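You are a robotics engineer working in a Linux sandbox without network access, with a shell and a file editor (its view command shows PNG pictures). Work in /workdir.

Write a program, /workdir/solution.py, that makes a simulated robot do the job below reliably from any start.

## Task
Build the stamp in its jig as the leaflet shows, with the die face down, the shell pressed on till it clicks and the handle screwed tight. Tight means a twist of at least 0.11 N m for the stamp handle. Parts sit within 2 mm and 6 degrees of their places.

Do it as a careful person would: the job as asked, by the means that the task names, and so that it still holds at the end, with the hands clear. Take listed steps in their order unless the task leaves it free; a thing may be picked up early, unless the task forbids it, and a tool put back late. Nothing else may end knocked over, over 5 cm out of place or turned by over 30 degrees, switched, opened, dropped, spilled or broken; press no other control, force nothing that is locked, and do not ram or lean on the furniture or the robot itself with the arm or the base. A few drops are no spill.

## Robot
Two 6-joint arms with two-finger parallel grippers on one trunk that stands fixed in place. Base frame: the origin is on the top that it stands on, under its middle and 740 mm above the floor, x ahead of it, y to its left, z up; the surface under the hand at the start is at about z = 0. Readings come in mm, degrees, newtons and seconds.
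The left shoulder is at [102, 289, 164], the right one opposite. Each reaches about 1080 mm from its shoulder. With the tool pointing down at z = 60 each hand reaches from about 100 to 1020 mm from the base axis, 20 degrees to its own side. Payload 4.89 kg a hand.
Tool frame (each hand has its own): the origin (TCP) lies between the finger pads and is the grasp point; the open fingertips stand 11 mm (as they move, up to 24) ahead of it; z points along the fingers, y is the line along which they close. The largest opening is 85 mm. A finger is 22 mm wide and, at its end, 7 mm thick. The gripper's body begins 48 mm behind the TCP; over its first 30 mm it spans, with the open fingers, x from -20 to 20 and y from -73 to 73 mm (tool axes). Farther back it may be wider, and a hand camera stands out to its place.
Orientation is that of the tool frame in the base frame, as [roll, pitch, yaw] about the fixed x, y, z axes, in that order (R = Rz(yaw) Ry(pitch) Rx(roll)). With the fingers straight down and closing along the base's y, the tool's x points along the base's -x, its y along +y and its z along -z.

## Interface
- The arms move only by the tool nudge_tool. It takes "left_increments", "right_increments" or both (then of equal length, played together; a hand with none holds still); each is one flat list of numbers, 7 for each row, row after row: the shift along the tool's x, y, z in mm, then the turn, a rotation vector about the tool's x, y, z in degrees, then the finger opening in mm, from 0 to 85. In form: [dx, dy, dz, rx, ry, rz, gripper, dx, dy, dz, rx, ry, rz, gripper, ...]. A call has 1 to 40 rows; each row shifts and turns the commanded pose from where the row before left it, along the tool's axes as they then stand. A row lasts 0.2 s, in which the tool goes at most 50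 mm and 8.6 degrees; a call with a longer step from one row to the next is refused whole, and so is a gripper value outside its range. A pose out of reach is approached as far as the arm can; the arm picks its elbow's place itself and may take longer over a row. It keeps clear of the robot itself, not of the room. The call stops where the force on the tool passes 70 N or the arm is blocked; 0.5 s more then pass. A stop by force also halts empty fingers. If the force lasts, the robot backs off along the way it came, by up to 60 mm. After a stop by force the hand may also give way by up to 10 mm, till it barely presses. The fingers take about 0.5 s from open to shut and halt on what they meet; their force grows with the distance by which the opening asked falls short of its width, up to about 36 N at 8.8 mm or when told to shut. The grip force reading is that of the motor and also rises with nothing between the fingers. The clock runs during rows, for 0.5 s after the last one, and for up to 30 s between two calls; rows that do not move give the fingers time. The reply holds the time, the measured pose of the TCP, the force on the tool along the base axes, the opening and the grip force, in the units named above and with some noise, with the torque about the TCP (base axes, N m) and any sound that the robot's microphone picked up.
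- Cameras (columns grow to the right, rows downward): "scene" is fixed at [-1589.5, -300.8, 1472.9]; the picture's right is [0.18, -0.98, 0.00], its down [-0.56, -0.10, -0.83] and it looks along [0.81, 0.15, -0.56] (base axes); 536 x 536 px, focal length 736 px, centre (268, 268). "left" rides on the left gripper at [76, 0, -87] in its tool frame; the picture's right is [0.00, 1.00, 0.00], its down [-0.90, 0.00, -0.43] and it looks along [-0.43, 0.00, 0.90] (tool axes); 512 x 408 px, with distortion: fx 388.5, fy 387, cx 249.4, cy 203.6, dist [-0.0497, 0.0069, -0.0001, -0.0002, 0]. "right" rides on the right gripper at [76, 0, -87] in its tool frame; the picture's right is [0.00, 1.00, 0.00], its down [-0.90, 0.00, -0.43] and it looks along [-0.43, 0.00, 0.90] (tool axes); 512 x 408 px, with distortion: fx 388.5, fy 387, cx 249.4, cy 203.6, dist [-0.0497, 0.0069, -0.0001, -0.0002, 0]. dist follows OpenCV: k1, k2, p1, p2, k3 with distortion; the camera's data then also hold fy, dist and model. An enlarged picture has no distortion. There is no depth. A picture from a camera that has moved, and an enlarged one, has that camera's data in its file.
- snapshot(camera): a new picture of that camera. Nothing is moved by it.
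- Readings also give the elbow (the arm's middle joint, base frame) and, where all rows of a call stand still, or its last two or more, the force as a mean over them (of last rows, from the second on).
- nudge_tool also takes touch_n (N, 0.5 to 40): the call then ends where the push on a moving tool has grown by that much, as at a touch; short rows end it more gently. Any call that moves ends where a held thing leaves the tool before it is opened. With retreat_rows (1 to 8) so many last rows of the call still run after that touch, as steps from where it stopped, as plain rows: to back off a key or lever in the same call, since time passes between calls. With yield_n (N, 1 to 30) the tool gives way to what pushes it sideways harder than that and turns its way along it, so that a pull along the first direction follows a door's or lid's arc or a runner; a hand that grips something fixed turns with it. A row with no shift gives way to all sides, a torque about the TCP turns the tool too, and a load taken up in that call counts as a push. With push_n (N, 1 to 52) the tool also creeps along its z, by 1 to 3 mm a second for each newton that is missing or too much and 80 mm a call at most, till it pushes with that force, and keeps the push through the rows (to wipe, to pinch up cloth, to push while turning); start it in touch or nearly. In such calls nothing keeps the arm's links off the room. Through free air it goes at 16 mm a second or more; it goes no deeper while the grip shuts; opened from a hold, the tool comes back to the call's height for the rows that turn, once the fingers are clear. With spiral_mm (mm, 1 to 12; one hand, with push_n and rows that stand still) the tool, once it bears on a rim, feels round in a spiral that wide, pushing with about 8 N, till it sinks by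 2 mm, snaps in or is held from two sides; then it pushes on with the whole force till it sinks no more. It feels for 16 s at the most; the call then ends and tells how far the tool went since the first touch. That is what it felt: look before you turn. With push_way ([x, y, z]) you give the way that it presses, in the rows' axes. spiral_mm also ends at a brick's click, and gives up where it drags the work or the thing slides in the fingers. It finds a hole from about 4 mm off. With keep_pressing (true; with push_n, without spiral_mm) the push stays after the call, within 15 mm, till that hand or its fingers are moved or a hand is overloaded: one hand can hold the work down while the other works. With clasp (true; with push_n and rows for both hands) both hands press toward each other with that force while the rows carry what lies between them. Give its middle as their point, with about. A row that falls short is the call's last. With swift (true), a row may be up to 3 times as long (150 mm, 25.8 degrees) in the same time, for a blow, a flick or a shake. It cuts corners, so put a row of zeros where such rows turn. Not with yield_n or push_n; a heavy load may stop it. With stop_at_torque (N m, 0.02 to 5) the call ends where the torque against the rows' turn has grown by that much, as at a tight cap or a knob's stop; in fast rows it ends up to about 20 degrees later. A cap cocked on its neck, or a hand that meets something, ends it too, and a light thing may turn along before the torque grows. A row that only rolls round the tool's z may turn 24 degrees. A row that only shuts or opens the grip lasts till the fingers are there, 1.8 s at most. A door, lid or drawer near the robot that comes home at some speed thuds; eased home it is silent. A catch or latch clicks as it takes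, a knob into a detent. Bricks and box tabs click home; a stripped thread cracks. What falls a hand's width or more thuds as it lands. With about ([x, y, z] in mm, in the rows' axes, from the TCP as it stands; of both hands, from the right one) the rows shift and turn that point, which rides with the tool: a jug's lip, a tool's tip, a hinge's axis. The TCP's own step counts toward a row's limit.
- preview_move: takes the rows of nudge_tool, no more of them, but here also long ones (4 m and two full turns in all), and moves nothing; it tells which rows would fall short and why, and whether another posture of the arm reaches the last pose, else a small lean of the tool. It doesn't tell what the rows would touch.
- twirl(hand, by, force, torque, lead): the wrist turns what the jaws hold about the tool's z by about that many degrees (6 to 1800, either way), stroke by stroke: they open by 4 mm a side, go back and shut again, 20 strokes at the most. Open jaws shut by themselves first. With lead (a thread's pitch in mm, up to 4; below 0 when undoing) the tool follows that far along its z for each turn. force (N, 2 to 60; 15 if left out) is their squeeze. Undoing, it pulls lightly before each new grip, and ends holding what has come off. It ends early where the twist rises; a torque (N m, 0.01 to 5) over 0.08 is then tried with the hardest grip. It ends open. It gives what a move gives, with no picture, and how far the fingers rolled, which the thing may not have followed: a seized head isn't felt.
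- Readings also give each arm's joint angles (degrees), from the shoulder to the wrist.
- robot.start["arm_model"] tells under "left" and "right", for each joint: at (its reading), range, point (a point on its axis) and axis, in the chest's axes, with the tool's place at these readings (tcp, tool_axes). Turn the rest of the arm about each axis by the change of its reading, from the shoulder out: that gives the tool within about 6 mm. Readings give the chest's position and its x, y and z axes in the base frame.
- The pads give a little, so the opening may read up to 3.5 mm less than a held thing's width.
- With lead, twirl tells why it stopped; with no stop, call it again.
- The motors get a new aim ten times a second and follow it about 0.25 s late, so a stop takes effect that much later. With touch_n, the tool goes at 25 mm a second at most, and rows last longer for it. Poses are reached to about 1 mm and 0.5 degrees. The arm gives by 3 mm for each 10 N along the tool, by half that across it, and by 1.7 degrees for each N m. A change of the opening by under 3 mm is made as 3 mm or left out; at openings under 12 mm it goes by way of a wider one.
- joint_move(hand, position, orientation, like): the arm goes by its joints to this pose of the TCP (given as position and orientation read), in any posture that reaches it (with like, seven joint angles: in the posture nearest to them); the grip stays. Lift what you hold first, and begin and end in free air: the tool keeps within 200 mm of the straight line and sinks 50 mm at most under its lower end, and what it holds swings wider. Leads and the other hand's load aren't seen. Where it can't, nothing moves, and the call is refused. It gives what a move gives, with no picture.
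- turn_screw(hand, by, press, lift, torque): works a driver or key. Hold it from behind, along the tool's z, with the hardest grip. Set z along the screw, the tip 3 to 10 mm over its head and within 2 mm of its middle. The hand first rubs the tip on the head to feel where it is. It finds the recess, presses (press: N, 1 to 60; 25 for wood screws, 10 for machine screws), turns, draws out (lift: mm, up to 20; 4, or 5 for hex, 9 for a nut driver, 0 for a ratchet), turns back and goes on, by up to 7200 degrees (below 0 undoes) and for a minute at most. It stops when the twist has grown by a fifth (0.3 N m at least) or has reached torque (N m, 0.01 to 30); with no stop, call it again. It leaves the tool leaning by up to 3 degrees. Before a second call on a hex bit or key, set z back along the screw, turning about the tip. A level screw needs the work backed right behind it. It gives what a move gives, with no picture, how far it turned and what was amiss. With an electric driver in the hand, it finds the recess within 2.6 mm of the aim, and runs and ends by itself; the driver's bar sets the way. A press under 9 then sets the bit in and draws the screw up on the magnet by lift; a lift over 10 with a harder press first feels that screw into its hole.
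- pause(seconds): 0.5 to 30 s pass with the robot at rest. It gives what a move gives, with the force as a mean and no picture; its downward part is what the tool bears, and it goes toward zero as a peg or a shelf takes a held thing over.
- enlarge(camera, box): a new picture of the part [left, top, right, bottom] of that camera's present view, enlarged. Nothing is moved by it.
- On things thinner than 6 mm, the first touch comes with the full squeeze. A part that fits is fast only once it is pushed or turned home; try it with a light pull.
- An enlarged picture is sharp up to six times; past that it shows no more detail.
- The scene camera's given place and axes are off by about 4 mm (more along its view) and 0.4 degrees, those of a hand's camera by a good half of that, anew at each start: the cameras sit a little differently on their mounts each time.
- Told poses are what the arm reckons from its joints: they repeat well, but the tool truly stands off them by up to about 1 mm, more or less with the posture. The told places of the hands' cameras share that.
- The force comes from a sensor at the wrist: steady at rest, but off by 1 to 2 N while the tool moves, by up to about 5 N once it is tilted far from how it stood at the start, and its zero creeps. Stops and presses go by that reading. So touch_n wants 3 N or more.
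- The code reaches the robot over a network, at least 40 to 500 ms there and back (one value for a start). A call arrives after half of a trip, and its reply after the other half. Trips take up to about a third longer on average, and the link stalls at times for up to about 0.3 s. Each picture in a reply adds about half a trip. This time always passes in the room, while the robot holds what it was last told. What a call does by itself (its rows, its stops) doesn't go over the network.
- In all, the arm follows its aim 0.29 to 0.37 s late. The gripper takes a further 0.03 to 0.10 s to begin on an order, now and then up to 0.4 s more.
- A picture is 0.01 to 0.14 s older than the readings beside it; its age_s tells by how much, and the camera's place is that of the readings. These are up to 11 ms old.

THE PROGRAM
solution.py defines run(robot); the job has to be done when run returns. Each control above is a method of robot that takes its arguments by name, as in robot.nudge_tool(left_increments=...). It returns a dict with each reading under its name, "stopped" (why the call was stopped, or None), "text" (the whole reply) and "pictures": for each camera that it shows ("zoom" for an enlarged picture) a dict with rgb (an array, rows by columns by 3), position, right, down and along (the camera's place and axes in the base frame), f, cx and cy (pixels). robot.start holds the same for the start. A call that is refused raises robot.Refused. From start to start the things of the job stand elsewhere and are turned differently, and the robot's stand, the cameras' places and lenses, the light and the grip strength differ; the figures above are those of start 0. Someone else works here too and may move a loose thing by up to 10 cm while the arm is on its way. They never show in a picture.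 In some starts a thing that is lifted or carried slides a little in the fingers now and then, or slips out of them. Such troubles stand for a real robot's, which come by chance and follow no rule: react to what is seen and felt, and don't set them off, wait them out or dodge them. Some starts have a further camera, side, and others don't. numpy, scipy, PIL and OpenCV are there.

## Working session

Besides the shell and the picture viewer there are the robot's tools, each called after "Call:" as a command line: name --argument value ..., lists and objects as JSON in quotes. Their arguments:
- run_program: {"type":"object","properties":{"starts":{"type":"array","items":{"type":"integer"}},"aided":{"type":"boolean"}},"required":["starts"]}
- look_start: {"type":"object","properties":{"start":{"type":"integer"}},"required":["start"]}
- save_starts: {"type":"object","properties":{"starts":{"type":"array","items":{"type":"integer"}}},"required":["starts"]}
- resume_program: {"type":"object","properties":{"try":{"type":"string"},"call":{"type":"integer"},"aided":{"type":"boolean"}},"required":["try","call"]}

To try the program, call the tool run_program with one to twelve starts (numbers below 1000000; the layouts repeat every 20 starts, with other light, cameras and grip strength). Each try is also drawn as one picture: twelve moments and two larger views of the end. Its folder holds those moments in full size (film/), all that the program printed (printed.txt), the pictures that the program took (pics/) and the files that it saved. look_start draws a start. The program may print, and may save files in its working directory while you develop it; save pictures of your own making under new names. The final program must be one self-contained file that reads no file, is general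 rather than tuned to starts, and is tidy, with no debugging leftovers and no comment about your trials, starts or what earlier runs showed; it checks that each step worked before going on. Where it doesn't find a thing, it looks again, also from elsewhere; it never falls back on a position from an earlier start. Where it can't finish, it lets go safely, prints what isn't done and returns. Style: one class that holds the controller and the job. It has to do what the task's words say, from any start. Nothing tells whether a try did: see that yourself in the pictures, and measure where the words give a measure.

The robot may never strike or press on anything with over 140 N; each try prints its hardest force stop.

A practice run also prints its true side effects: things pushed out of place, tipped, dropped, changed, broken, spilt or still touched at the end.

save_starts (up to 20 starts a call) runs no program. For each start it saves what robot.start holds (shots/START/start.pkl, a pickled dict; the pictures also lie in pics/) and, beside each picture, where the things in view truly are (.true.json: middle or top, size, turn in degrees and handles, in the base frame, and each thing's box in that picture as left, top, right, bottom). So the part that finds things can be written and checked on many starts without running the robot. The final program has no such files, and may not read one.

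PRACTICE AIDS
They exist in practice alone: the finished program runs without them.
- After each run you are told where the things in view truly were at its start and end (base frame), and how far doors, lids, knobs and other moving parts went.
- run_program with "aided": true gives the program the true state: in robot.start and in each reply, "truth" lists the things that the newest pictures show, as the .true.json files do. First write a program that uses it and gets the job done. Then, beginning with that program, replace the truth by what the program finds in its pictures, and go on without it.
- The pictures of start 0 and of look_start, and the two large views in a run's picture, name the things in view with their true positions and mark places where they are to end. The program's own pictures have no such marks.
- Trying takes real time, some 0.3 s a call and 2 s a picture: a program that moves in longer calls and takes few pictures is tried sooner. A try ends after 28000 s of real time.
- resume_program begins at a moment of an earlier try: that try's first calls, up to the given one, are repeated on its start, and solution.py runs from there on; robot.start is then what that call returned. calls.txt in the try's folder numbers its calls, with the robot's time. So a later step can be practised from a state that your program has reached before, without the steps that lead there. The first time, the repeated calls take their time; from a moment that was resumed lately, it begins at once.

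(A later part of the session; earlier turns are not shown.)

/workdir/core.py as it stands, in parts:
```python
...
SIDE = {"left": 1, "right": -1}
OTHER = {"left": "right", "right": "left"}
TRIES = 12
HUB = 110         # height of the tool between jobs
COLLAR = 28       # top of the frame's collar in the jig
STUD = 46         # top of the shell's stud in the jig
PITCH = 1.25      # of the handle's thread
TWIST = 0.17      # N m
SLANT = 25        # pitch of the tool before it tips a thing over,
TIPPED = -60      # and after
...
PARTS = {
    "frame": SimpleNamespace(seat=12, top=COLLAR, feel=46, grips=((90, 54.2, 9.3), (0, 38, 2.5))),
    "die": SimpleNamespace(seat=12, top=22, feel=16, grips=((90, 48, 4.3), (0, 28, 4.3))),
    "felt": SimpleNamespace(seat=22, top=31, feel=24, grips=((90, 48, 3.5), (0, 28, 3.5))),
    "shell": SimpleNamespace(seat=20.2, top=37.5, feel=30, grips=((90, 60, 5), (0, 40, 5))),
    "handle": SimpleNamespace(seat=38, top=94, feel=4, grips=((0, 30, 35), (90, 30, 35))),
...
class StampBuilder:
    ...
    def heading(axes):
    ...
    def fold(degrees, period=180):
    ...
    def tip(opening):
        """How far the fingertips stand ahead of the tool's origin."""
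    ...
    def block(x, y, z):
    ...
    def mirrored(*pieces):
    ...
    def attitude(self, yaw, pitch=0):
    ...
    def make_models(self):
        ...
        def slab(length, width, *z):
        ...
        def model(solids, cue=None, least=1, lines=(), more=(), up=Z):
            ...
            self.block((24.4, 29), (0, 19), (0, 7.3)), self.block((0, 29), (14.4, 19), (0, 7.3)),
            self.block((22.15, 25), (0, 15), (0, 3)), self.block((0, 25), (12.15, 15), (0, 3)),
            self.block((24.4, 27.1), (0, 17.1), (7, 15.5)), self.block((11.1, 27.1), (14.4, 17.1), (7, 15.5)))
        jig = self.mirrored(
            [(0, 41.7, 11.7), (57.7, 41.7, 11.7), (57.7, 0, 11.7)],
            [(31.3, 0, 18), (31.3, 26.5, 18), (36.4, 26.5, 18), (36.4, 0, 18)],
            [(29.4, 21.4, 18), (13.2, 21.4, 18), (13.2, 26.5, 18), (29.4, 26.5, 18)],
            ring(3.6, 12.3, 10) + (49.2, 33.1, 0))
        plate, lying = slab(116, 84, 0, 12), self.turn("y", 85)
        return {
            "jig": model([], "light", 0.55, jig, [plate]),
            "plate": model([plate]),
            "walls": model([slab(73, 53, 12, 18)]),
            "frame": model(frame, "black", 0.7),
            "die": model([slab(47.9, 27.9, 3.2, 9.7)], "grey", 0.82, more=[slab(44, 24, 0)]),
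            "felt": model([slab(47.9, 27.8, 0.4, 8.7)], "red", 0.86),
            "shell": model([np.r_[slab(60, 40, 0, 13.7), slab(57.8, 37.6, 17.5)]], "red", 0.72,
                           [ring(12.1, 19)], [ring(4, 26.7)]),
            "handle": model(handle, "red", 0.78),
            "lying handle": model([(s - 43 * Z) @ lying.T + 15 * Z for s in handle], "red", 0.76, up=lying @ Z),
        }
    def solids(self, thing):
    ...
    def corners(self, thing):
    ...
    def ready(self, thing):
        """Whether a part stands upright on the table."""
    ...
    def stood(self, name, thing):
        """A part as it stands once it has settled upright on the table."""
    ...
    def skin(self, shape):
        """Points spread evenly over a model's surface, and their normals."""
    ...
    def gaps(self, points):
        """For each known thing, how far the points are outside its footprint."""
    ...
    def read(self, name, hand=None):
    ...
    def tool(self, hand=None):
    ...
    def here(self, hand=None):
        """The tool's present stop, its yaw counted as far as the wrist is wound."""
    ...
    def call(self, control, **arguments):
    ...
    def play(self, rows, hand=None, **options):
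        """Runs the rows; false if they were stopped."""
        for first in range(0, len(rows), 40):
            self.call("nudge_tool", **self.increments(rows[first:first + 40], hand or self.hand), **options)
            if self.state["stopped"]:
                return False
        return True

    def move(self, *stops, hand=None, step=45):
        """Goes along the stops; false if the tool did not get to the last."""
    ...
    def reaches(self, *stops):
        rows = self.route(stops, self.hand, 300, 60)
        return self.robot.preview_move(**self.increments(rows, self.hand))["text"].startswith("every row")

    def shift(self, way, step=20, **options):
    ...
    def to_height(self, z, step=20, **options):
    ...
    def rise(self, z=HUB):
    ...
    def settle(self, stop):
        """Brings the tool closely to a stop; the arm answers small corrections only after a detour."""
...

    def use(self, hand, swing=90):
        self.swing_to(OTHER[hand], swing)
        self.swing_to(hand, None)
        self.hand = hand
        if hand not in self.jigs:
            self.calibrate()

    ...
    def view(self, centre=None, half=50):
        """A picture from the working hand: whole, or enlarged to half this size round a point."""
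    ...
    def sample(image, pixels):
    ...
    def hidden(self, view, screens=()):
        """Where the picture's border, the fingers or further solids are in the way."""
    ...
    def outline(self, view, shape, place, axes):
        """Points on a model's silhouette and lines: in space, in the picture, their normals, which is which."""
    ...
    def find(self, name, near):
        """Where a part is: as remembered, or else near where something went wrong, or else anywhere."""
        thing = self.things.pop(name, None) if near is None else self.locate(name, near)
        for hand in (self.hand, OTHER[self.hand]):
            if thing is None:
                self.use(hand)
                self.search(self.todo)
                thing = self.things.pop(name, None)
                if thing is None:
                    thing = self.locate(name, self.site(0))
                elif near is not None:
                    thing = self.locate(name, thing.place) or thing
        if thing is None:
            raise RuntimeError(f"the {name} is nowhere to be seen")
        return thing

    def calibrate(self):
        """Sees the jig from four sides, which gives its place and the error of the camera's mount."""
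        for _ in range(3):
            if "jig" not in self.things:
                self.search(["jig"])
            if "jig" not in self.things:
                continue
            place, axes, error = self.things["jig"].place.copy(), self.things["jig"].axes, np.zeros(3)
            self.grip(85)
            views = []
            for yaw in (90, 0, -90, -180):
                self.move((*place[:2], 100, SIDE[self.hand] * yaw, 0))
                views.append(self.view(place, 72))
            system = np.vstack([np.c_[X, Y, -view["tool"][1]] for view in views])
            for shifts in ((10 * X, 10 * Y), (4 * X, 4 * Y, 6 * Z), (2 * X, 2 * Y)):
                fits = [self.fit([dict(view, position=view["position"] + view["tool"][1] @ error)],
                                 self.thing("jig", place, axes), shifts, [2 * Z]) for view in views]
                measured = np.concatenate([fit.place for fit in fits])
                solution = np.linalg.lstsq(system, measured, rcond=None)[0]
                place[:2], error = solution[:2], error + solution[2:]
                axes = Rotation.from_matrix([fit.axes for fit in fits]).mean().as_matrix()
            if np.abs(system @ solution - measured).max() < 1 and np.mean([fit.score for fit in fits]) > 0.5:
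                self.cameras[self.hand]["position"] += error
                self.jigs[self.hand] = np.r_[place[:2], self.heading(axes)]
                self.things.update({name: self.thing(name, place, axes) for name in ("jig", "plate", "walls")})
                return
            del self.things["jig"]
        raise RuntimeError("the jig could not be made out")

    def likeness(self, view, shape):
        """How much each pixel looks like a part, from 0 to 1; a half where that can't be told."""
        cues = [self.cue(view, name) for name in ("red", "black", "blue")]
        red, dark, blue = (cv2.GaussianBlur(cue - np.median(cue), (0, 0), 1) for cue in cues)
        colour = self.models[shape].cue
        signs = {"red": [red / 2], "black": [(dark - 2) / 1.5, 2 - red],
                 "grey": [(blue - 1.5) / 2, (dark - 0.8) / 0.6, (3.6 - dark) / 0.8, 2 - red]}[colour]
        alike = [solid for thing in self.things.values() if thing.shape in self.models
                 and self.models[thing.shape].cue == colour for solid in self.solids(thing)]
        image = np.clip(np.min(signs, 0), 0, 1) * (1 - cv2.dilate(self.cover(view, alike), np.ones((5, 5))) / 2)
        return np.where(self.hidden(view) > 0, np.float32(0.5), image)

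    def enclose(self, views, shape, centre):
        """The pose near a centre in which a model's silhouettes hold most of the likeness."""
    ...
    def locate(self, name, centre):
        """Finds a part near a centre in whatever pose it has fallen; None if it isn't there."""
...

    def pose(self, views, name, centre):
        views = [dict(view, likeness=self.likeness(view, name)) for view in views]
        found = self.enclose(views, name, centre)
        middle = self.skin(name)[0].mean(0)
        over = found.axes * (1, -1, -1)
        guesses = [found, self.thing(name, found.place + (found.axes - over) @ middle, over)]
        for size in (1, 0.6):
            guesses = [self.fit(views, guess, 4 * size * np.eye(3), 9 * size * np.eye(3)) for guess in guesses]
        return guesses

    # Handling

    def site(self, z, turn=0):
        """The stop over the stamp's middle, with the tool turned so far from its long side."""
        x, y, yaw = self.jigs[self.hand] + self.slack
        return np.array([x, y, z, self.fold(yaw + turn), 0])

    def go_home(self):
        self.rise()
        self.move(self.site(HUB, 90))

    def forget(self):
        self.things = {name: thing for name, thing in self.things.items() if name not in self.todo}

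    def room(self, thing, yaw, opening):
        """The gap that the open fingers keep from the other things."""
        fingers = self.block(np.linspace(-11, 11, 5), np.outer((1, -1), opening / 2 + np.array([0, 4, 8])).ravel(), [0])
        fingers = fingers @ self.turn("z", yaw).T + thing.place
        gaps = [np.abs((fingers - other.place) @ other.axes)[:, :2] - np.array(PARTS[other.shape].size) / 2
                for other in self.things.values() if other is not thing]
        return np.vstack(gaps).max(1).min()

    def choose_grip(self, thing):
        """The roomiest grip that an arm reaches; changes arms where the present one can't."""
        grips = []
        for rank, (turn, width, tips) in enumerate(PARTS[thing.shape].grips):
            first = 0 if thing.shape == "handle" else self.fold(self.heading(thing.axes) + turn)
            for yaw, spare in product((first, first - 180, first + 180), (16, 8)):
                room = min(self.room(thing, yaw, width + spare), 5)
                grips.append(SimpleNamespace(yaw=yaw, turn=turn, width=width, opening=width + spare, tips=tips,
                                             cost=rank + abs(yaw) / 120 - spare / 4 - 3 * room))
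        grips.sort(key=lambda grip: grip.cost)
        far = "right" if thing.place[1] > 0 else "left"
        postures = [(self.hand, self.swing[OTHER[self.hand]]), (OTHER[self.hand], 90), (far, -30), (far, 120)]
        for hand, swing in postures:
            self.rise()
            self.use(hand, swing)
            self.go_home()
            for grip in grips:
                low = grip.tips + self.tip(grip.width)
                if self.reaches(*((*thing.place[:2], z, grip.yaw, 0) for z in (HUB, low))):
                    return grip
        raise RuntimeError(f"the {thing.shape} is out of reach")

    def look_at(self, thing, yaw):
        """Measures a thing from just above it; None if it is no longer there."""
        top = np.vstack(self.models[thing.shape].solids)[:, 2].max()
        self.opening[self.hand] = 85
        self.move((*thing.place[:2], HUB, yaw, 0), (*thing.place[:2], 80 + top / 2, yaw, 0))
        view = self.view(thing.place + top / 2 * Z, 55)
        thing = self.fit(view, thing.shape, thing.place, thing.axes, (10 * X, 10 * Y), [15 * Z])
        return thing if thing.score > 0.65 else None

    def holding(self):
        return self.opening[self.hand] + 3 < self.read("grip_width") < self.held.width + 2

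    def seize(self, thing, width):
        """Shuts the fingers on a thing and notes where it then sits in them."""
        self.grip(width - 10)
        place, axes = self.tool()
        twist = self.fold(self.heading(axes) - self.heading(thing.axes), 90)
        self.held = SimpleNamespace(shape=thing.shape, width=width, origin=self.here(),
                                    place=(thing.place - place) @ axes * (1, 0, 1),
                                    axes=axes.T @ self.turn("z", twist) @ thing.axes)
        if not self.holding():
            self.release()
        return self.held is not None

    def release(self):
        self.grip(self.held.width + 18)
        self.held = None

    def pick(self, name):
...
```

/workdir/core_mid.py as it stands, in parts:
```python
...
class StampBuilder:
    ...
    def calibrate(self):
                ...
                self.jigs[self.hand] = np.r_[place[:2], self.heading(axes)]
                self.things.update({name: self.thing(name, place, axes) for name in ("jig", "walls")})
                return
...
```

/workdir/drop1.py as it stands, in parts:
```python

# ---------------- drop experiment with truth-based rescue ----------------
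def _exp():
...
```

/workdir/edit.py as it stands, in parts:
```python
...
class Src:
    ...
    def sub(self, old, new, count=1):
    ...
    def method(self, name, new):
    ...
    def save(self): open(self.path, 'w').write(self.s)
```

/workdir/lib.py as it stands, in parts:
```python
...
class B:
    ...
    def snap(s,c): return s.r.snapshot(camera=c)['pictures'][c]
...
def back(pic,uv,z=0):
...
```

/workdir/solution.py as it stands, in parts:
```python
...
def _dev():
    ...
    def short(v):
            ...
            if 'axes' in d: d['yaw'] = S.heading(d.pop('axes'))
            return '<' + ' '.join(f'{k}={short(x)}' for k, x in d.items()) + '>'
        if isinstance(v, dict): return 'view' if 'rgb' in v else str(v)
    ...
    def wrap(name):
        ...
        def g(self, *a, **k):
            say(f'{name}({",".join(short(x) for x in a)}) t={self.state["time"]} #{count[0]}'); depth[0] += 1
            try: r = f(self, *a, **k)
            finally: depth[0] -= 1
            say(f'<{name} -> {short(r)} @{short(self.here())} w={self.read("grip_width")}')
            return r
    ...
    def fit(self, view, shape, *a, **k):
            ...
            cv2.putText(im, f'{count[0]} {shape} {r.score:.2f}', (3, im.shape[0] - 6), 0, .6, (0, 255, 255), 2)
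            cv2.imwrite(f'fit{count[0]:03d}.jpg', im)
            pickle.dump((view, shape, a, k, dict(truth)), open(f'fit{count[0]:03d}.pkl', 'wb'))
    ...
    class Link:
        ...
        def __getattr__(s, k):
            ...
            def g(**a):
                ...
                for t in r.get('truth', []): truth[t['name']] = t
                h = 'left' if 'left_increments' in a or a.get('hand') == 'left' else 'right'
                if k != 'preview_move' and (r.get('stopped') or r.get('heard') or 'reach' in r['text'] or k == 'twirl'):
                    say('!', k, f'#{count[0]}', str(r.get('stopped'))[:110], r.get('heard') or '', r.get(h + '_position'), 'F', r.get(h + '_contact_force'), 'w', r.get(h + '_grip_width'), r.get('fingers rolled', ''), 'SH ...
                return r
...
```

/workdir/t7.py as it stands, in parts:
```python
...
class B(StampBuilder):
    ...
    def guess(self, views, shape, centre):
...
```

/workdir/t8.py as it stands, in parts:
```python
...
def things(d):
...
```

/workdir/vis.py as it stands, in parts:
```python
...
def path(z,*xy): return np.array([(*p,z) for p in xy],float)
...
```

```bash
cd /workdir && cat > /tmp/e2.py <<'EOF'
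import sys; sys.path.insert(0, '/workdir')
from edit import Src
S = Src()
S.sub('''            "plate": model([plate]),\n''', '')
S.sub('''        plate, lying = slab(116, 84, 0, 12), self.turn("y", 85)''', '''        lying = self.turn("y", 85)''')
S.sub('jig, [plate])', 'jig, [slab(116, 84, 0, 12)])')
S.sub('("jig", "plate", "walls")', '("jig", "walls")')
S.sub('''        thing = self.things.pop(name, None) if near is None else self.locate(name, near)
''', '''        thing = self.things.pop(name, None)
        if near is not None:
            thing = self.locate(name, near)
''')
S.sub('''    def use(self, hand, swing=90):
''', '''    def use(self, hand, swing=90):
        self.rise()
''')
S.sub('''        alike = [solid for thing in self.things.values() if thing.shape in self.models
                 and self.models[thing.shape].cue == colour for solid in self.solids(thing)]''',
'''        alike = [solid for thing in self.things.values() if self.models[thing.shape].cue == colour
                 for solid in self.solids(thing)]''')
S.method('pose', '''
    def pose(self, views, name, centre):
        views = [dict(view, likeness=self.likeness(view, name)) for view in views]
        found = self.enclose(views, name, centre)
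        over = found.axes * (1, -1, -1)
        guesses = [found, self.thing(name, found.place + (found.axes - over) @ self.skin(name)[0].mean(0), over)]
        for size in (1, 0.6):
            guesses = [self.fit(views, guess, 4 * size * np.eye(3), 9 * size * np.eye(3)) for guess in guesses]
        upper, lower = sorted(guesses, key=lambda guess: -guess.axes[2, 2])
        thing = lower if lower.score > upper.score + 0.1 else upper
        if thing.score < 0.4:
            return None
        return self.stood(name, thing) if self.ready(thing) else thing
''')
a = S.s.index('    # Handling')
S.s = S.s[:a] + '''    # Handling

    def site(self, z, turn=0):
        """The stop over the stamp's middle, with the tool turned so far from its long side."""
        x, y, yaw = self.jigs[self.hand] + self.slack
        return np.array([x, y, z, self.fold(yaw + turn), 0])

    def free_spot(self):
        """A stop on the bare table, with room across it for the hand to lean."""
        side = SIDE[self.hand]
        spots = self.block(np.arange(140, 380, 20), np.arange(-240, 241, 20), [0])
        room = np.min([self.gaps(spots + y * Y).min(0) + abs(y) / 4 for y in (-120, -60, 0, 60)], 0)
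        costs = np.linalg.norm(spots - (200, -80 * side, 0), axis=1) - 20 * np.minimum(room, 58)
        spots = spots[np.argsort(costs)[:12], :2]
        ways = ((HUB, -90 * side, 0), (30, -90 * side, 0), (30, 90 * side, SLANT), (50, 90 * side, TIPPED))
        spot = next((spot for spot in spots if self.reaches(*((*spot, *way) for way in ways))), spots[0])
        return np.r_[spot, 0, 90 * side, 0]

    def under_fingers(self, place, yaw, width, spare):
        across = np.outer((1, -1), width / 2 + np.linspace(0, spare / 2 + 8, 5)).ravel()
        return self.block(np.linspace(-11, 11, 5), across, [0]) @ self.turn("z", yaw).T + place

    def proper_grips(self, thing):
        """The grips on an upright part with which it goes into the jig."""
        for (rank, (turn, width, tips)), spare in product(enumerate(PARTS[thing.shape].grips), (16, 8)):
            yaw = self.heading(thing.axes) + turn
            room = self.gaps(self.under_fingers(thing.place, yaw, width, spare)).min()
            yield thing.place + tips * Z, yaw, width, spare, rank - 3 * min(room, 5)

    def rough_grips(self, thing):
        """The grips on a part that lies anyhow; the more of it comes between the pads, the better."""
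        points, up = self.skin(thing.shape)[0] @ thing.axes.T + thing.place, self.up(thing)
        ways = thing.axes.T[:2] if abs(up[2]) > 0.7 else [np.cross(Z, up)]
        for way, offset, spare in product(ways, (0, -8, 8, -16, 16), (16, 8)):
            yaw = np.degrees(np.arctan2(-way[0], way[1]))
            axes = self.turn("z", yaw)
            place = points.mean(0) * (1, 1, 0) + offset * axes[:, 0]
            _, y, z = ((points - place) @ axes)[np.abs((points - place) @ axes[:, 0]) < 11].T
            if len(y) < 50:
                continue
            place += (y.min() + y.max()) / 2 * axes[:, 1]
            faces = z[y < y.min() + 3], z[y > y.max() - 3]
            floor = self.floor(self.under_fingers(place, yaw, np.ptp(y), spare), 1).max()
            tips = max(floor + 1.5, min(face.min() for face in faces) + 1, min(face.max() for face in faces) - 17)
            area = min(np.sum(face > tips) for face in faces)
            if area > 10:
                yield place + tips * Z, yaw, np.ptp(y), spare, abs(offset) / 8 + 8 * abs(way[2]) - 4 * np.log(area)

    def grips(self, thing, about=None):
        """The ways to take a thing from above, the best first; with about, those near that yaw."""
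        found = [SimpleNamespace(place=place, yaw=self.fold(yaw) + half, width=width, opening=width + spare,
                                 cost=cost - spare / 4 + abs(self.fold(yaw) + half) / 120)
                 for place, yaw, width, spare, cost in (self.proper_grips if self.ready(thing) else self.rough_grips)(thing)
                 for half in (0, -180, 180)]
        return sorted((grip for grip in found if about is None or abs(grip.yaw - about) < 45), key=lambda grip: grip.cost)

    def choose_grip(self, thing):
        """The best grip that an arm reaches; changes arms where the present one can't."""
        grips = self.grips(thing)[:16]
        if not grips:
            return None
        far = "right" if thing.place[1] > 0 else "left"
        for hand, swing in ((self.hand, self.swing[OTHER[self.hand]]), (OTHER[self.hand], 90), (far, -30), (far, 120)):
            self.use(hand, swing)
            self.move(self.site(HUB, 90))
            for grip in grips:
                low = grip.place[2] + self.tip(grip.width)
                if self.reaches(*((*grip.place[:2], z, grip.yaw, 0) for z in (HUB, low))):
                    return grip
        raise RuntimeError(f"the {thing.shape} is out of reach")

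    def look_at(self, thing, yaw):
        """Measures a thing on the table from just above it; None if it is no longer there."""
        middle = self.middle(thing)
        self.opening[self.hand] = 85
        self.move((*middle[:2], HUB, yaw, 0), (*middle[:2], 80 + middle[2], yaw, 0))
        thing = self.fit([self.view(middle, 55)], thing, (10 * X, 10 * Y), [15 * Z])
        return thing if thing.score > 0.65 else None

    def holding(self):
        return self.opening[self.hand] + 3 < self.read("grip_width") < self.held.width + 2

    def seize(self, thing, grip, stop):
        """Comes down along the fingers to a stop, shuts them on a thing and notes where it sits in them."""
        way = 35 * self.attitude(*stop[3:])[:, 2]
        self.opening[self.hand] = min(grip.opening, 85)
        if not (self.move(stop - np.r_[way, 0, 0]) and self.shift(stop[:3] - self.here()[:3], 4, touch_n=6)):
            return False
        self.grip(grip.width - 10)
        place, axes = self.tool()
        self.held = self.thing(thing.shape, (thing.place - place) @ axes * (1, 0, 1), axes.T @ thing.axes)
        self.held.width, self.held.origin = grip.width, self.here()
        if not self.holding():
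            self.release()
        return self.held is not None

    def release(self):
        """Opens the fingers, and tells how the thing lay in them."""
        (place, axes), held = self.tool(), self.held
        self.grip(held.width + 18)
        self.held, self.left_at = None, place
        return self.thing(held.shape, place + axes @ held.place, axes @ held.axes)

    def pick(self, thing):
        """Takes a thing from above."""
        grip = self.choose_grip(thing)
        if grip and (self.ready(thing) or thing.shape == "lying handle"):
            thing = self.look_at(thing, grip.yaw)
            grip = thing and next(iter(self.grips(thing, grip.yaw)), None)
        elif grip:
            self.move((*grip.place[:2], HUB, grip.yaw, 0))
        return bool(grip) and self.seize(thing, grip, np.r_[grip.place + self.tip(grip.width) * Z, grip.yaw, 0])

    def hang(self, stop):
        """How far the held thing and the fingertips reach below the tool's origin at a stop."""
        points = np.r_[self.corners(self.held), self.block((-11, 11), [0], [self.tip(self.held.width)])]
        return -(points @ self.attitude(*stop[3:])[2]).min()

    def carry(self, stop):
        """Takes the held thing over a stop, keeping it just clear of what lies below; false if it was lost."""
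        start = self.here()
        span = np.abs(stop - start)
        stops = np.linspace(start, stop, int(max(np.hypot(*span[:2]) / 24, np.hypot(*span[3:]) / 7)) + 2)
        unseen = STUD if set(self.todo[1:]) - set(self.things) else 6
        floor = maximum_filter1d(np.maximum(self.floor(stops, 50), unseen), 3)
        stops[:, 2] = floor + 8 + [self.hang(point) for point in stops]
        stops[:2, 2] = np.maximum(stops[:2, 2], start[2] + 8)
        if self.to_height(stops[0, 2], 10) and self.move(*stops[1:]) and self.holding():
            return True
        if self.holding():
            self.rise(self.held.origin[2] + STUD + 8)
            self.move(np.r_[self.held.origin[:2], self.here()[2], self.held.origin[3:]])
            self.set_down()
        else:
            self.release()
            self.left_at[:2] -= (self.left_at - start[:3])[:2] * min(0.5, 40 / (np.hypot(*span[:2]) + 1))
        return False

    def set_down(self):
        """Lowers the held thing till it is borne, and lets go."""
        self.to_height(self.hang(self.here()) - 5, 2, touch_n=4)
        return self.release()

    def tip_over(self, thing):
        """Takes a thing on the free spot at a slant and turns its far end up; None if that fails."""
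        yaw = 90 * SIDE[self.hand]
        self.rise()
        if thing.shape == "lying handle":
            thing = self.look_at(thing, yaw)
        grip = thing and next(iter(self.grips(thing, yaw)), None)
        if not grip:
            return None
        pads = np.r_[grip.place[:2], max(grip.place[2] + 8, 13)]
        stop = np.r_[pads - (self.tip(grip.width) - 7) * self.attitude(grip.yaw, SLANT)[:, 2], grip.yaw, SLANT]
        self.move((*stop[:2], HUB, *stop[3:]))
        if not (self.seize(thing, grip, stop) and self.carry(np.r_[pads, yaw, TIPPED])):
            return None
        thing = self.set_down()
        self.grip(grip.width + 30)
        self.shift(-45 * self.tool()[1][:, 2])
        self.move((*self.here()[:2], HUB + 15, yaw, -45), (*pads[:2], HUB + 15, yaw / 2, 0))
        return thing

    def put_right(self, name):
        """Lays the held part on a free spot, tipping it there unless its top is up; true if it then stands."""
        stop = self.free_spot()
        if (self.attitude(stop[3]) @ self.up(self.held))[1] * SIDE[self.hand] > 0:
            stop[3] *= -1
        if not self.carry(stop):
            return False
        thing = self.set_down()
        if self.up(thing)[2] < 0.7:
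            thing = self.tip_over(thing)
        if thing is None or self.up(thing)[2] < 0.7:
            return False
        self.things[name] = self.stood(name, thing)
        return True

    # The job

    def probe(self, name):
        """Feels with both fingertips how much higher a part stands in the jig than it should."""
        part = PARTS[name]
        level = part.top + self.tip(part.feel)
        self.opening[self.hand] = part.feel
        self.move(self.site(level + max(STUD - part.top, 12), 90))
        self.to_height(level - 3, 2, touch_n=5)
        return self.here()[2] - level

    def seated(self, name):
        """Checks by sight and by touch that a part lies in its place."""
        self.rise(95)
        self.opening[self.hand] = 85
        self.move(self.site(100, 90))
        x, y, yaw = self.jigs[self.hand]
        thing = self.thing(name, (x, y, PARTS[name].seat), self.turn("z", yaw))
        if name != "die":
            walls = self.mirrored(self.block((29.4, 36.4), (0, 26.5), (12, 18)), self.block((13, 30), (19.4, 26.5), (12, 18)))
            seen = self.fit([self.view(self.middle(thing))], thing, (5 * X, 5 * Y), [8 * Z],
                            [wall @ thing.axes.T + (x, y, 0) for wall in walls])
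            slack = np.r_[seen.place[:2] - (x, y), self.fold(self.heading(seen.axes) - yaw)]
            if seen.score < 0.5 or np.linalg.norm(slack[:2]) > 2 or abs(slack[2]) > 3:
                return False
            if name != "felt":
                self.slack = slack
        if abs(self.probe(name)) > 1.5:
            return False
        self.things[name] = thing
        return name != "shell" or self.click(name)

    def click(self, name):
        """With the fingertips on a part, presses harder step by step till the shell is heard to snap."""
        idle, level = self.read("contact_force")[2], self.here()[2]
        while self.heard.rfind("snap") <= self.heard.rfind("pop"):
            if self.read("contact_force")[2] - idle > 45 or self.here()[2] < level - 5:
                raise RuntimeError("the shell did not click")
            self.shift(-2 * Z, 1)
        self.rise(level + 15)
        if abs(self.probe(name)) > 1.5:
            raise RuntimeError(f"the {name} does not sit at its height")
        return True

    def roll(self, step, count, **options):
        """Turns the held handle about the stud, following the thread."""
        place, axes = self.tool()
        about = (self.site(place[2])[:3] - place) @ axes
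        rows = [[0, 0, PITCH * step / 360, 0, 0, step]] * count + [[0] * 6] * 3
        return self.play(rows, about=about.tolist(), **options)

    def screw(self):
        """Turns the handle home in half turns, and then on in small steps till the wrist feels the twist."""
        start, free = self.site(self.here()[2], 0) * (1, 1, 1, 0, 0) + (0, 0, 0, 90, 0), True
        for _ in range(16):
            self.shift(-1.5 * Z)
            free = self.roll(6, 30, stop_at_torque=0.06)
            start[2] -= PITCH * (start[3] - self.here()[3]) / 360
            self.grip(46)
            self.move(start)
            self.settle(start)
            idle = self.call("pause", seconds=1)[f"{self.hand}_ft_torque"][2]
            self.grip(20)
            if not self.holding():
                break
            for _ in range(0 if free else 24):
                self.roll(2, 1)
                if self.read("ft_torque")[2] - idle > TWIST:
                    self.release()
                    self.rise(start[2] + 30)
                    self.probe("handle")
                    return self.click("handle")
        raise RuntimeError("the handle did not screw down tight")

    def insert(self, name):
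        """Brings the held part into its place; where it jams, it is put back."""
        stop, yaw = self.site(0, 0 if abs(self.held.axes[0, 0]) > 0.7 else 90), self.here()[3]
        if name == "handle":
            stop[3] = 90
        elif abs(stop[3]) > 80 and stop[3] * yaw < 0:
            stop[3] += np.copysign(180, yaw)
        stop[:2] -= (self.attitude(stop[3]) @ self.held.place)[:2]
        if self.carry(stop):
            stop[2], origin = self.here()[2], self.held.origin
            if name in ("die", "felt"):
                goal, spare = COLLAR + 0.7 + self.tip(self.held.width), 1.5
            else:
                goal, spare = origin[2] + PARTS[name].seat - 2, 10 if name == "handle" else 7
            if self.settle(stop):
                self.to_height(goal, 2, touch_n=5)
            if not self.holding():
                self.release()
            elif self.here()[2] > goal + spare:
                if self.carry(origin):
                    self.set_down()
            elif name == "handle":
                return self.screw()
            else:
                self.release()
        return name != "handle" and np.linalg.norm((self.left_at - stop[:3])[:2]) < 45 and self.seated(name)

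    def install(self, name):
        """Works on a part, as it is found to lie, till it is in its place."""
        near = None
        for _ in range(TRIES):
            thing = self.find(name, near)
            if not self.pick(thing):
                near = thing.place if near is None else None
            elif not self.ready(thing):
                near = None if self.put_right(name) else self.left_at
            elif self.insert(name):
                return
            else:
                near = self.left_at
        raise RuntimeError(f"the {name} would not go into its place")

    def build(self):
        try:
            for hand in SIDE:
                self.move((*self.here(hand)[:2], 400, 0, 0), hand=hand)
            self.use("right")
            while self.todo:
                self.install(self.todo[0])
                del self.todo[0]
            print("The stamp is built.")
        except (RuntimeError, self.robot.Refused) as trouble:
            print(f"Not done: {', '.join(self.todo)} ({trouble}).")
            if self.held:
                self.set_down()
        self.rise(200)


def run(robot):
    StampBuilder(robot).build()
'''
S.save()
EOF
python3 /tmp/e2.py && python3 -c "import core" && wc -l core.py
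cat > dev.py <<'EOF'


# ---------------- development wrapper ----------------
def _dev():
    import time, functools, pickle
    S = StampBuilder; log = open('log.txt', 'w', buffering=1); depth = [0]; truth = {}; count = [0]
    def short(v):
        if isinstance(v, SimpleNamespace):
            d = dict(vars(v))
            if 'axes' in d:
                A = d.pop('axes'); d['yaw'] = S.heading(A)
                if A[2, 2] < 0.9999: d['tilt'] = float(round(np.degrees(np.arccos(A[2, 2]))))
            return '<' + ' '.join(f'{k}={short(x)}' for k, x in d.items() if k != 'seen') + '>'
        if isinstance(v, dict): return 'view' if 'rgb' in v else str(v)
        if isinstance(v, (list, tuple, np.ndarray)): return '[' + ','.join(short(x) for x in v) + ']'
        if isinstance(v, (float, np.floating)): return (f'{v:.2f}' if abs(v) < 3 else f'{v:.1f}').rstrip('0').rstrip('.')
        return str(v)
    def say(*a): print('  ' * depth[0] + ' '.join(map(str, a)), file=log)
    def tr(name):
        for k, t in truth.items():
            if name.split()[-1] in k and ('stamp' in k or 'felt' in k): return f"true {short(t['centre'])} y{t['yaw']} t{t['tilt']}"
        return ''
    def wrap(name):
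        f = getattr(S, name)
        @functools.wraps(f)
        def g(self, *a, **k):
            say(f'{name}({",".join(short(x) for x in a)}) t={self.state["time"]} #{count[0]}'); depth[0] += 1
            try: r = f(self, *a, **k)
            finally: depth[0] -= 1
            say(f'<{name} -> {short(r)} @{short(self.here())} w={self.read("grip_width")}', tr(a[0]) if name in ('locate', 'seated', 'put_right') else '', f'T={self.read("ft_torque")[2]} F={self.read("contact_force")}' if name == 'roll' else '')
            return r
        setattr(S, name, g)
    for n in 'install pick insert seated probe click search calibrate swing_to carry set_down screw roll settle look_at choose_grip seize locate put_right tip_over free_spot tamp'.split():
        if hasattr(S, n): wrap(n)
    def draw(self, view, r, screens=()):
        im = view['rgb'][..., ::-1].copy(); hid = self.hidden(view, screens)
        for u in self.outline(view, r.shape, r.place, r.axes)[1] if r else []:
            ok = self.sample(hid, [[u]])[0, 0] == 0
            cv2.circle(im, tuple(int(c) for c in u * 16), 16 if 'dist' not in view else 6, (0, 255, 0) if ok else (255, 0, 255), -1, cv2.LINE_AA, 4)
        cv2.putText(im, f'{count[0]} {r and r.shape} {getattr(r, "score", 0):.2f}', (3, im.shape[0] - 6), 0, .6, (0, 255, 255), 2)
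        return im
    fit0 = S.fit
    def fit(self, views, guess, *a, **k):
        r = fit0(self, views, guess, *a, **k); view = views[0]; shape = guess.shape
        if len(views) > 1:
            if a[0][0][0] < 3: say('pose', short(r))
            return r
        if 'dist' not in view and shape != 'jig' or 'dist' in view and r.score > self.models[shape].least:
            say('spot' if 'dist' in view else 'fit', short(r), 'from', short(guess.place), tr(shape), f'#{count[0]}')
        if 'dist' not in view and shape != 'jig':
            cv2.imwrite(f'fit{count[0]:03d}.jpg', draw(self, view, r, a[2] if len(a) > 2 else ()))
        return r
    S.fit = fit
    pose0 = S.pose
    def pose(self, views, name, centre):
        r = pose0(self, views, name, centre)
        pickle.dump([dict(name=name, views=views, truth=dict(truth), things=dict(self.things), centre=centre, jig=self.jigs[self.hand])], open(f'loc{count[0]:03d}.pkl', 'wb'))
        cv2.imwrite(f'loc{count[0]:03d}.jpg', np.hstack([draw(self, v, r) for v in (views[0], views[-2])]))
        return r
    S.pose = pose
    class Link:
        def __init__(s, robot): s.r = robot; s.start = robot.start; s.Refused = robot.Refused
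        def __getattr__(s, k):
            f = getattr(s.r, k)
            def g(**a):
                r = f(**a); count[0] += 1
                for t in r.get('truth', []): truth[t['name']] = t
                h = 'left' if 'left_increments' in a or a.get('hand') == 'left' else 'right'
                if k != 'preview_move' and (r.get('stopped') or r.get('heard') or 'reach' in r['text']):
                    say('!', k, f'#{count[0]}', str(r.get('stopped'))[:110], r.get('heard') or '', r.get(h + '_position'), 'F', r.get(h + '_contact_force'), 'w', r.get(h + '_grip_width'), 'SHORT ' + r['text'][r['text'].find('reach') - 80:][:200].replace('\n', ' ') if 'reach' in r['text'] else '')
                return r
            return g
    def run(robot):
        t0 = time.process_time(); b = S(Link(robot))
        if 'experiment' in globals(): experiment(b, truth, say)
        try: b.build()
        finally: say('cpu', time.process_time() - t0, b.jigs)
    return run
run = _dev()
EOF
cat core.py dev.py > solution.py; python3 -m pyflakes core.py 2>&1 | head
```

```text
855 core.py
python3.13: No module named pyflakes
```

Call:
run_program --starts '[5,11,14]' --aided true

```text
start 5: the program ran to its end; ended at 575 s after 236 calls; force stops 0; side effects: none; picture: runs/022_start5/film.png
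truly, at the start (base frame, mm): stamp frame middle [128.0, 130.0, 8.0], turned -45.0 degrees; stamp die middle [174.0, 46.0, 5.0], turned -138.0 degrees; ink felt middle [336.0, 142.0, 5.0], turned 155.0 degrees; stamp shell middle [146.0, -47.0, 14.0], turned 97.0 degrees; stamp handle middle [325.0, -167.0, 14.0], turned 134.0 degrees; leaflet middle [607.0, -75.0, 133.0], turned -95.0 degrees; pack of photo paper middle [612.0, 557.0, 39.0], turned -93.0 degrees
truly, at the end (base frame, mm): stamp frame middle [290.0, 0.0, 20.0], turned -91.0 degrees; stamp die middle [290.0, 0.0, 17.0], turned -91.0 degrees; ink felt middle [290.0, 0.0, 27.0], turned 89.0 degrees; stamp shell middle [290.0, 0.0, 33.0], turned 89.0 degrees; stamp handle middle [290.0, 0.0, 66.0], turned -82.0 degrees; leaflet middle [607.0, -75.0, 133.0], turned -95.0 degrees
The stamp is built.

start 11: the program ran to its end; ended at 662 s after 315 calls; force stops 0; side effects: none; picture: runs/022_start11/film.png
truly, at the start (base frame, mm): stamp die middle [414.0, 315.0, 5.0], turned -33.0 degrees; leaflet middle [503.0, -134.0, 133.0], turned -91.0 degrees; pack of photo paper middle [562.0, 557.0, 39.0], turned -93.0 degrees; pack of photo paper middle [560.0, 560.0, 13.0], turned -86.0 degrees
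truly, at the end (base frame, mm): stamp die middle [240.0, 0.0, 17.0], turned -91.0 degrees; stamp handle middle [240.0, 0.0, 66.0], turned 119.0 degrees; leaflet middle [503.0, -134.0, 133.0], turned -91.0 degrees
The stamp is built.

start 14: the program ran to its end; ended at 665 s after 317 calls; force stops 0; side effects: none; picture: runs/022_start14/film.png
truly, at the start (base frame, mm): stamp frame middle [470.0, 98.0, 8.0], turned 113.0 degrees; stamp die middle [238.0, 66.0, 5.0], turned 71.0 degrees; ink felt middle [243.0, 304.0, 5.0], turned -9.0 degrees; stamp shell middle [471.0, -72.0, 14.0], turned -43.0 degrees; stamp handle middle [307.0, -117.0, 14.0], turned -164.0 degrees; leaflet middle [641.0, -117.0, 133.0], turned -85.0 degrees; pack of photo paper middle [662.0, 557.0, 39.0], turned -93.0 degrees; pack of photo paper middle [660.0, 560.0, 13.0], turned -86.0 degrees
truly, at the end (base frame, mm): stamp frame middle [340.0, 0.0, 20.0], turned 90.0 degrees; stamp shell middle [340.0, 0.0, 33.0], turned -90.0 degrees; stamp handle middle [340.0, 0.0, 66.0], turned -81.0 degrees; leaflet middle [641.0, -117.0, 133.0], turned -85.0 degrees
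The stamp is built.
```

```bash
cd /workdir && sed -n '/^install(handle/,$p' runs/022_start11/log.txt | grep -vE "^ *(roll\(|settle\(|choose_grip\(|look_at\(|free_spot\()" | sed -e 's/^ *//' -e 's/shape=//g' -e 's/nudge_tool //' | cut -c1-190
```

```text
install(handle) t=293.2 #162
pick(<lying handle place=[244.2,-134.6,0] score=0.84 yaw=-18.2>) t=293.2 #162
swing_to(right,90) t=295.0 #163
<swing_to -> None @[240.5,-0.8,109.7,-0.3,0.1] w=30.0  
swing_to(left,None) t=295.0 #163
<swing_to -> None @[240.5,-0.8,109.7,-0.3,0.1] w=30.0  
<choose_grip -> <place=[238.9,-132.9,7.5] yaw=-18.2 width=30.7 opening=46.7 cost=-21.2> @[240.5,-0.8,109.7,-0.3,0.1] w=30.0  
fit <lying handle place=[243.7,-135,0] score=0.85 yaw=-18.3> from [244.2,-134.6,0] true [230,-130,14] y-130.0 t85 #167
<look_at -> <lying handle place=[243.7,-135,0] score=0.85 yaw=-18.3> @[229.1,-129.3,95.8,-18.4,-0.3] w=85.1  
seize(<lying handle place=[243.7,-135,0] score=0.85 yaw=-18.3>,<place=[238.4,-133.2,7.5] yaw=-18.3 width=30.7 opening=46.7 cost=-21.2>,[238.4,-133.2,30.7,-18.3,0]) t=298.6 #167
<seize -> True @[238.8,-133.3,31.5,-18.4,0.5] w=29.2  
<pick -> True @[238.8,-133.3,31.5,-18.4,0.5] w=29.2  
put_right(handle) t=305.1 #170
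<free_spot -> [140,-80,0,90,0] @[238.8,-133.3,31.5,-18.4,0.5] w=29.2  
carry([140,-80,0,-90,0]) t=305.1 #171
<carry -> True @[139.9,-80,51.9,-89.8,-0.1] w=29.2  
set_down() t=310.4 #173
! #174 stopped in row 13 (left hand): the force on the tool changed by as much as was asked; the commanded pose now l  [139.9, -80.3, 31.3] F [0.9, 0.7, 1.6] w 29.2 
<set_down -> <lying handle place=[139.8,-85.1,-0.25] yaw=-89.6> @[139.9,-80.3,31.3,-89.7,-0.1] w=49.2  
tip_over(<lying handle place=[139.8,-85.1,-0.25] yaw=-89.6>) t=315.6 #175
fit <lying handle place=[139.4,-84.6,-0.25] score=0.86 yaw=-89.8> from [139.8,-85.1,-0.25] true [140,-70,14] y159.0 t85 #178
<look_at -> <lying handle place=[139.4,-84.6,-0.25] score=0.86 yaw=-89.8> @[139.3,-70.4,95.1,89.9,-0.1] w=85.1  
seize(<lying handle place=[139.4,-84.6,-0.25] score=0.86 yaw=-89.8>,<place=[139.5,-79.2,7.3] yaw=90.2 width=30.7 opening=46.7 cost=-20.6>,[139.5,-86,30,90.2,25]) t=326.1 #179
<seize -> True @[139.8,-86.1,31.1,90.2,24.8] w=29.2  
carry([139.5,-79.2,15.3,90,-60]) t=332.6 #182
<carry -> True @[139.6,-79.4,60,90.1,-59.8] w=29.2  
set_down() t=338.0 #184
! #185 stopped in row 10 (left hand): the force on the tool changed by as much as was asked; the commanded pose now l  [139.4, -79.3, 45.7] F [-0.7, -0.9, 2.0] w 29.2 
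<set_down -> <lying handle place=[139.4,-110.4,41.3] yaw=-90.4 tilt=84> @[139.4,-79.3,45.6,90.1,-59.8] w=48.8  
<tip_over -> <lying handle place=[139.4,-110.4,41.3] yaw=-90.4 tilt=84> @[139.3,-79.6,124.9,45.2,0.1] w=60.7  
<put_right -> True @[139.3,-79.6,124.9,45.2,0.1] w=60.7 true [139,-95,28] y102.0 t0 
pick(<handle place=[139.5,-93.7,0] yaw=-90.4>) t=349.6 #189
swing_to(right,90) t=349.6 #189
<swing_to -> None @[139.3,-79.6,124.9,45.2,0.1] w=60.7  
swing_to(left,None) t=349.6 #189
<swing_to -> None @[139.3,-79.6,124.9,45.2,0.1] w=60.7  
<choose_grip -> <place=[139.5,-93.7,35] yaw=89.6 width=30 opening=46 cost=-18.3> @[240.2,-0.4,109.7,-0.7,0.2] w=60.7  
fit <handle place=[139.1,-94.8,0] score=0.77 yaw=-102> from [139.5,-93.7,0] true [139,-95,28] y102.0 t0 #193
<look_at -> <handle place=[139.1,-94.8,0] score=0.77 yaw=-102> @[139.8,-93.9,108.2,89.7,-0.1] w=84.7  
seize(<handle place=[139.1,-94.8,0] score=0.77 yaw=-102>,<place=[139.1,-94.8,35] yaw=78 width=30 opening=46 cost=-18.3>,[139.1,-94.8,58.3,78,0]) t=356.3 #193
<seize -> True @[138.8,-95,57.9,78.1,0.1] w=30.0  
<pick -> True @[138.8,-95,57.9,78.1,0.1] w=30.0  
insert(handle) t=363.0 #196
carry([240.3,-0.85,0,90,0]) t=363.0 #196
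<carry -> True @[240,-1.3,112.4,89.9,0.2] w=30.0  
<settle -> True @[240.2,-1.1,113.1,89.8,0.2] w=30.0  
! #200 stopped in row 9 (left hand): the force on the tool changed by as much as was asked; the commanded pose now li  [240.6, -1.1, 101.0] F [0.6, 1.2, 1.5] w 30.0 
screw() t=371.2 #200
<roll -> True @[240.5,-0.5,99.9,-90.1,0] w=30.0  T=0.05 F=[0.3 1.4 3.3]
<settle -> True @[240.4,-1,101.1,90.1,-0] w=46.2  
<roll -> True @[240.5,-0.6,100.7,-90.2,0.1] w=30.0  T=0.06 F=[0.1 1.9 4.1]
<settle -> True @[240.1,-0.6,99.7,90,-0] w=45.5  
<roll -> True @[240.5,-0.3,99.2,-90,0.1] w=30.0  T=0.08 F=[0.2 1.3 3.3]
<settle -> True @[240.3,-1,98.8,90,0] w=46.2  
<roll -> True @[240.7,-0.5,98.4,-90,-0.2] w=30.0  T=0.05 F=[-0.4  1.4  4. ]
<settle -> True @[240,-0.4,98.5,90,-0.1] w=46.2  
! #240 stopped in row 3 (left hand): the torque grew by the amount asked; the commanded pose is now the measured one  [240.1, -0.6, 98.7] F [0.0, 0.8, 0.8] w 30.0 
<roll -> False @[240.1,-0.6,98.7,80.3,-0.1] w=30.0  T=0.01 F=[0.  0.8 0.8]
<settle -> True @[240.1,-0.6,98.7,89.7,-0.1] w=46.2  
<roll -> True @[240.1,-0.6,98.9,88.2,-0.1] w=29.6  T=0.04 F=[0.  1.1 0.6]
<roll -> True @[240.1,-0.6,98.9,86.3,-0.1] w=29.6  T=0.06 F=[0.4 0.7 0.4]
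<roll -> True @[240.1,-0.5,98.9,84,-0.1] w=29.6  T=0.08 F=[-0.2  1.2  0.1]
<roll -> True @[240.1,-0.5,98.9,81.9,-0.1] w=29.6  T=0.05 F=[-0.4  1.  -0.1]
<roll -> True @[240.1,-0.5,98.9,79.9,-0.1] w=29.6  T=0.02 F=[0.  0.8 0.2]
<roll -> True @[240,-0.4,98.9,78,-0.1] w=29.6  T=0.04 F=[-0.3  1.   0.2]
<roll -> True @[240,-0.4,98.9,76,-0.1] w=29.6  T=0.06 F=[0.  1.1 0.1]
<roll -> True @[240,-0.4,98.8,73.9,-0.1] w=29.6  T=0.04 F=[-0.2  0.6  0. ]
<roll -> True @[240,-0.4,98.8,71.9,-0.1] w=29.6  T=0.03 F=[-0.1  0.3 -0.2]
<roll -> True @[240,-0.4,98.8,70,-0.1] w=29.6  T=0.03 F=[0.  0.6 0.1]
<roll -> True @[240,-0.4,98.8,67.9,-0.1] w=29.6  T=0.06 F=[0.  0.6 0.2]
<roll -> True @[240,-0.4,98.8,65.9,-0.1] w=29.6  T=0.04 F=[0.3 0.8 0.2]
<roll -> True @[240,-0.4,98.8,63.9,-0.1] w=29.6  T=0.06 F=[0.1 1.  0. ]
<roll -> True @[240,-0.4,98.8,62,-0.2] w=29.6  T=0.04 F=[0.5 0.4 0.4]
<roll -> True @[240,-0.4,98.8,60,-0.2] w=29.6  T=0.04 F=[-0.1  0.6  0.2]
<roll -> True @[240,-0.3,98.8,58.1,-0.2] w=29.6  T=0.06 F=[0.  0.5 0.8]
<roll -> True @[240.2,-0.6,98.9,56,-0] w=29.6  T=0.02 F=[0.  0.2 1. ]
<roll -> True @[240.2,-0.6,98.9,54.1,-0] w=29.6  T=0.04 F=[-0.2  0.3  0.7]
<roll -> True @[240.2,-0.6,98.9,52,-0] w=29.6  T=0.06 F=[0.3 0.1 0.5]
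<roll -> True @[240.2,-0.6,98.9,50,-0.1] w=29.6  T=0.08 F=[-0.1  0.2  0.5]
<roll -> True @[240.1,-0.6,98.9,48,-0.1] w=29.6  T=0.06 F=[-0.1  0.5  0.8]
<roll -> True @[240.1,-0.6,98.8,46.1,-0.1] w=29.6  T=0.05 F=[0.1 0.3 0.8]
<roll -> True @[240.1,-0.6,98.8,44,-0.1] w=29.6  T=0.05 F=[0.3 0.6 0.1]
<roll -> True @[240.1,-0.6,98.8,41.9,-0.1] w=29.6  T=0.07 F=[0.5 1.  0.2]
<roll -> True @[240.3,-0.5,98.1,-138,-0] w=29.6  T=0.05 F=[-0.3  0.7  3.5]
<settle -> True @[240.5,-0.7,96.4,89.9,0.1] w=46.2  
<roll -> True @[240.3,-0.5,96,-90,0.1] w=29.2  T=0.04 F=[-0.3  1.3  3.4]
<settle -> True @[240.5,-1,97.1,90.1,-0] w=45.5  
<roll -> True @[240.3,-0.3,96.6,-89.7,-0.2] w=29.2  T=0.05 F=[-0.3  1.2  3.2]
<settle -> True @[240.2,-0.5,96.3,90.2,-0.1] w=45.9  
! #295 stopped in row 18 (left hand): the torque grew by the amount asked; the commanded pose is now the measured one  [240.1, -0.6, 96.2] F [-0.8, 1.2, 0.7] w 29.2 
<roll -> False @[240.1,-0.6,96.2,-12.3,-0.3] w=29.2  T=-0.05 F=[-0.8  1.2  0.7]
<settle -> True @[240.1,-0.6,96,90.1,-0.1] w=45.9  
<roll -> True @[240.2,-0.6,96.2,88.4,-0.1] w=29.6  T=0.04 F=[0.3 0.8 0. ]
<roll -> True @[240.1,-0.5,96.2,86.4,-0.1] w=29.6  T=0.13 F=[-0.2  1.3 -0.1]
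<roll -> True @[240.1,-0.5,96.2,84.5,-0.1] w=29.6  T=0.15 F=[-0.3  1.   0. ]
<roll -> True @[240.1,-0.5,96.2,82.5,-0.1] w=29.6  T=0.17 F=[0.  0.5 0.2]
<roll -> True @[240.1,-0.5,96.2,80.5,-0.1] w=29.6  T=0.17 F=[-0.2  0.9 -0.1]
<roll -> True @[240.1,-0.5,96.2,78.6,-0.1] w=29.6  T=0.21 F=[ 0.1  0.3 -0.3]
<roll -> True @[240.1,-0.5,96.2,76.6,-0.1] w=29.6  T=0.2 F=[0.7 0.6 0.2]
<roll -> True @[240.1,-0.4,96.2,74.6,-0.1] w=29.6  T=0.25 F=[0.5 0.7 0.3]
probe(handle) t=648.8 #309
! #311 stopped in row 9 (left hand): the force on the tool changed by as much as was asked; the commanded pose now li  [240.6, -0.9, 118.2] F [0.0, 0.6, 1.0] w 3.7 
<probe -> 0.34 @[240.6,-0.9,118.2,-0.4,-0.1] w=3.7  
click(handle) t=654.6 #311
probe(handle) t=656.0 #312
! #314 stopped in row 9 (left hand): the force on the tool changed by as much as was asked; the commanded pose now li  [240.8, -1.2, 118.2] F [0.1, 1.2, 1.0] w 3.7 
<probe -> 0.34 @[240.8,-1.2,118.2,-0.4,-0.1] w=3.7  
<click -> True @[240.8,-1.2,118.2,-0.4,-0.1] w=3.7  
<screw -> True @[240.8,-1.2,118.2,-0.4,-0.1] w=3.7  
<insert -> True @[240.8,-1.2,118.2,-0.4,-0.1] w=3.7  
<install -> None @[240.8,-1.2,118.2,-0.4,-0.1] w=3.7  
cpu 21.760499292000002 {'right': array([ 2.40166048e+02, -8.60164675e-02,  9.02065557e+01]), 'left': array([ 2.40034420e+02, -2.02834738e-01,  8.97586943e+01])}
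```

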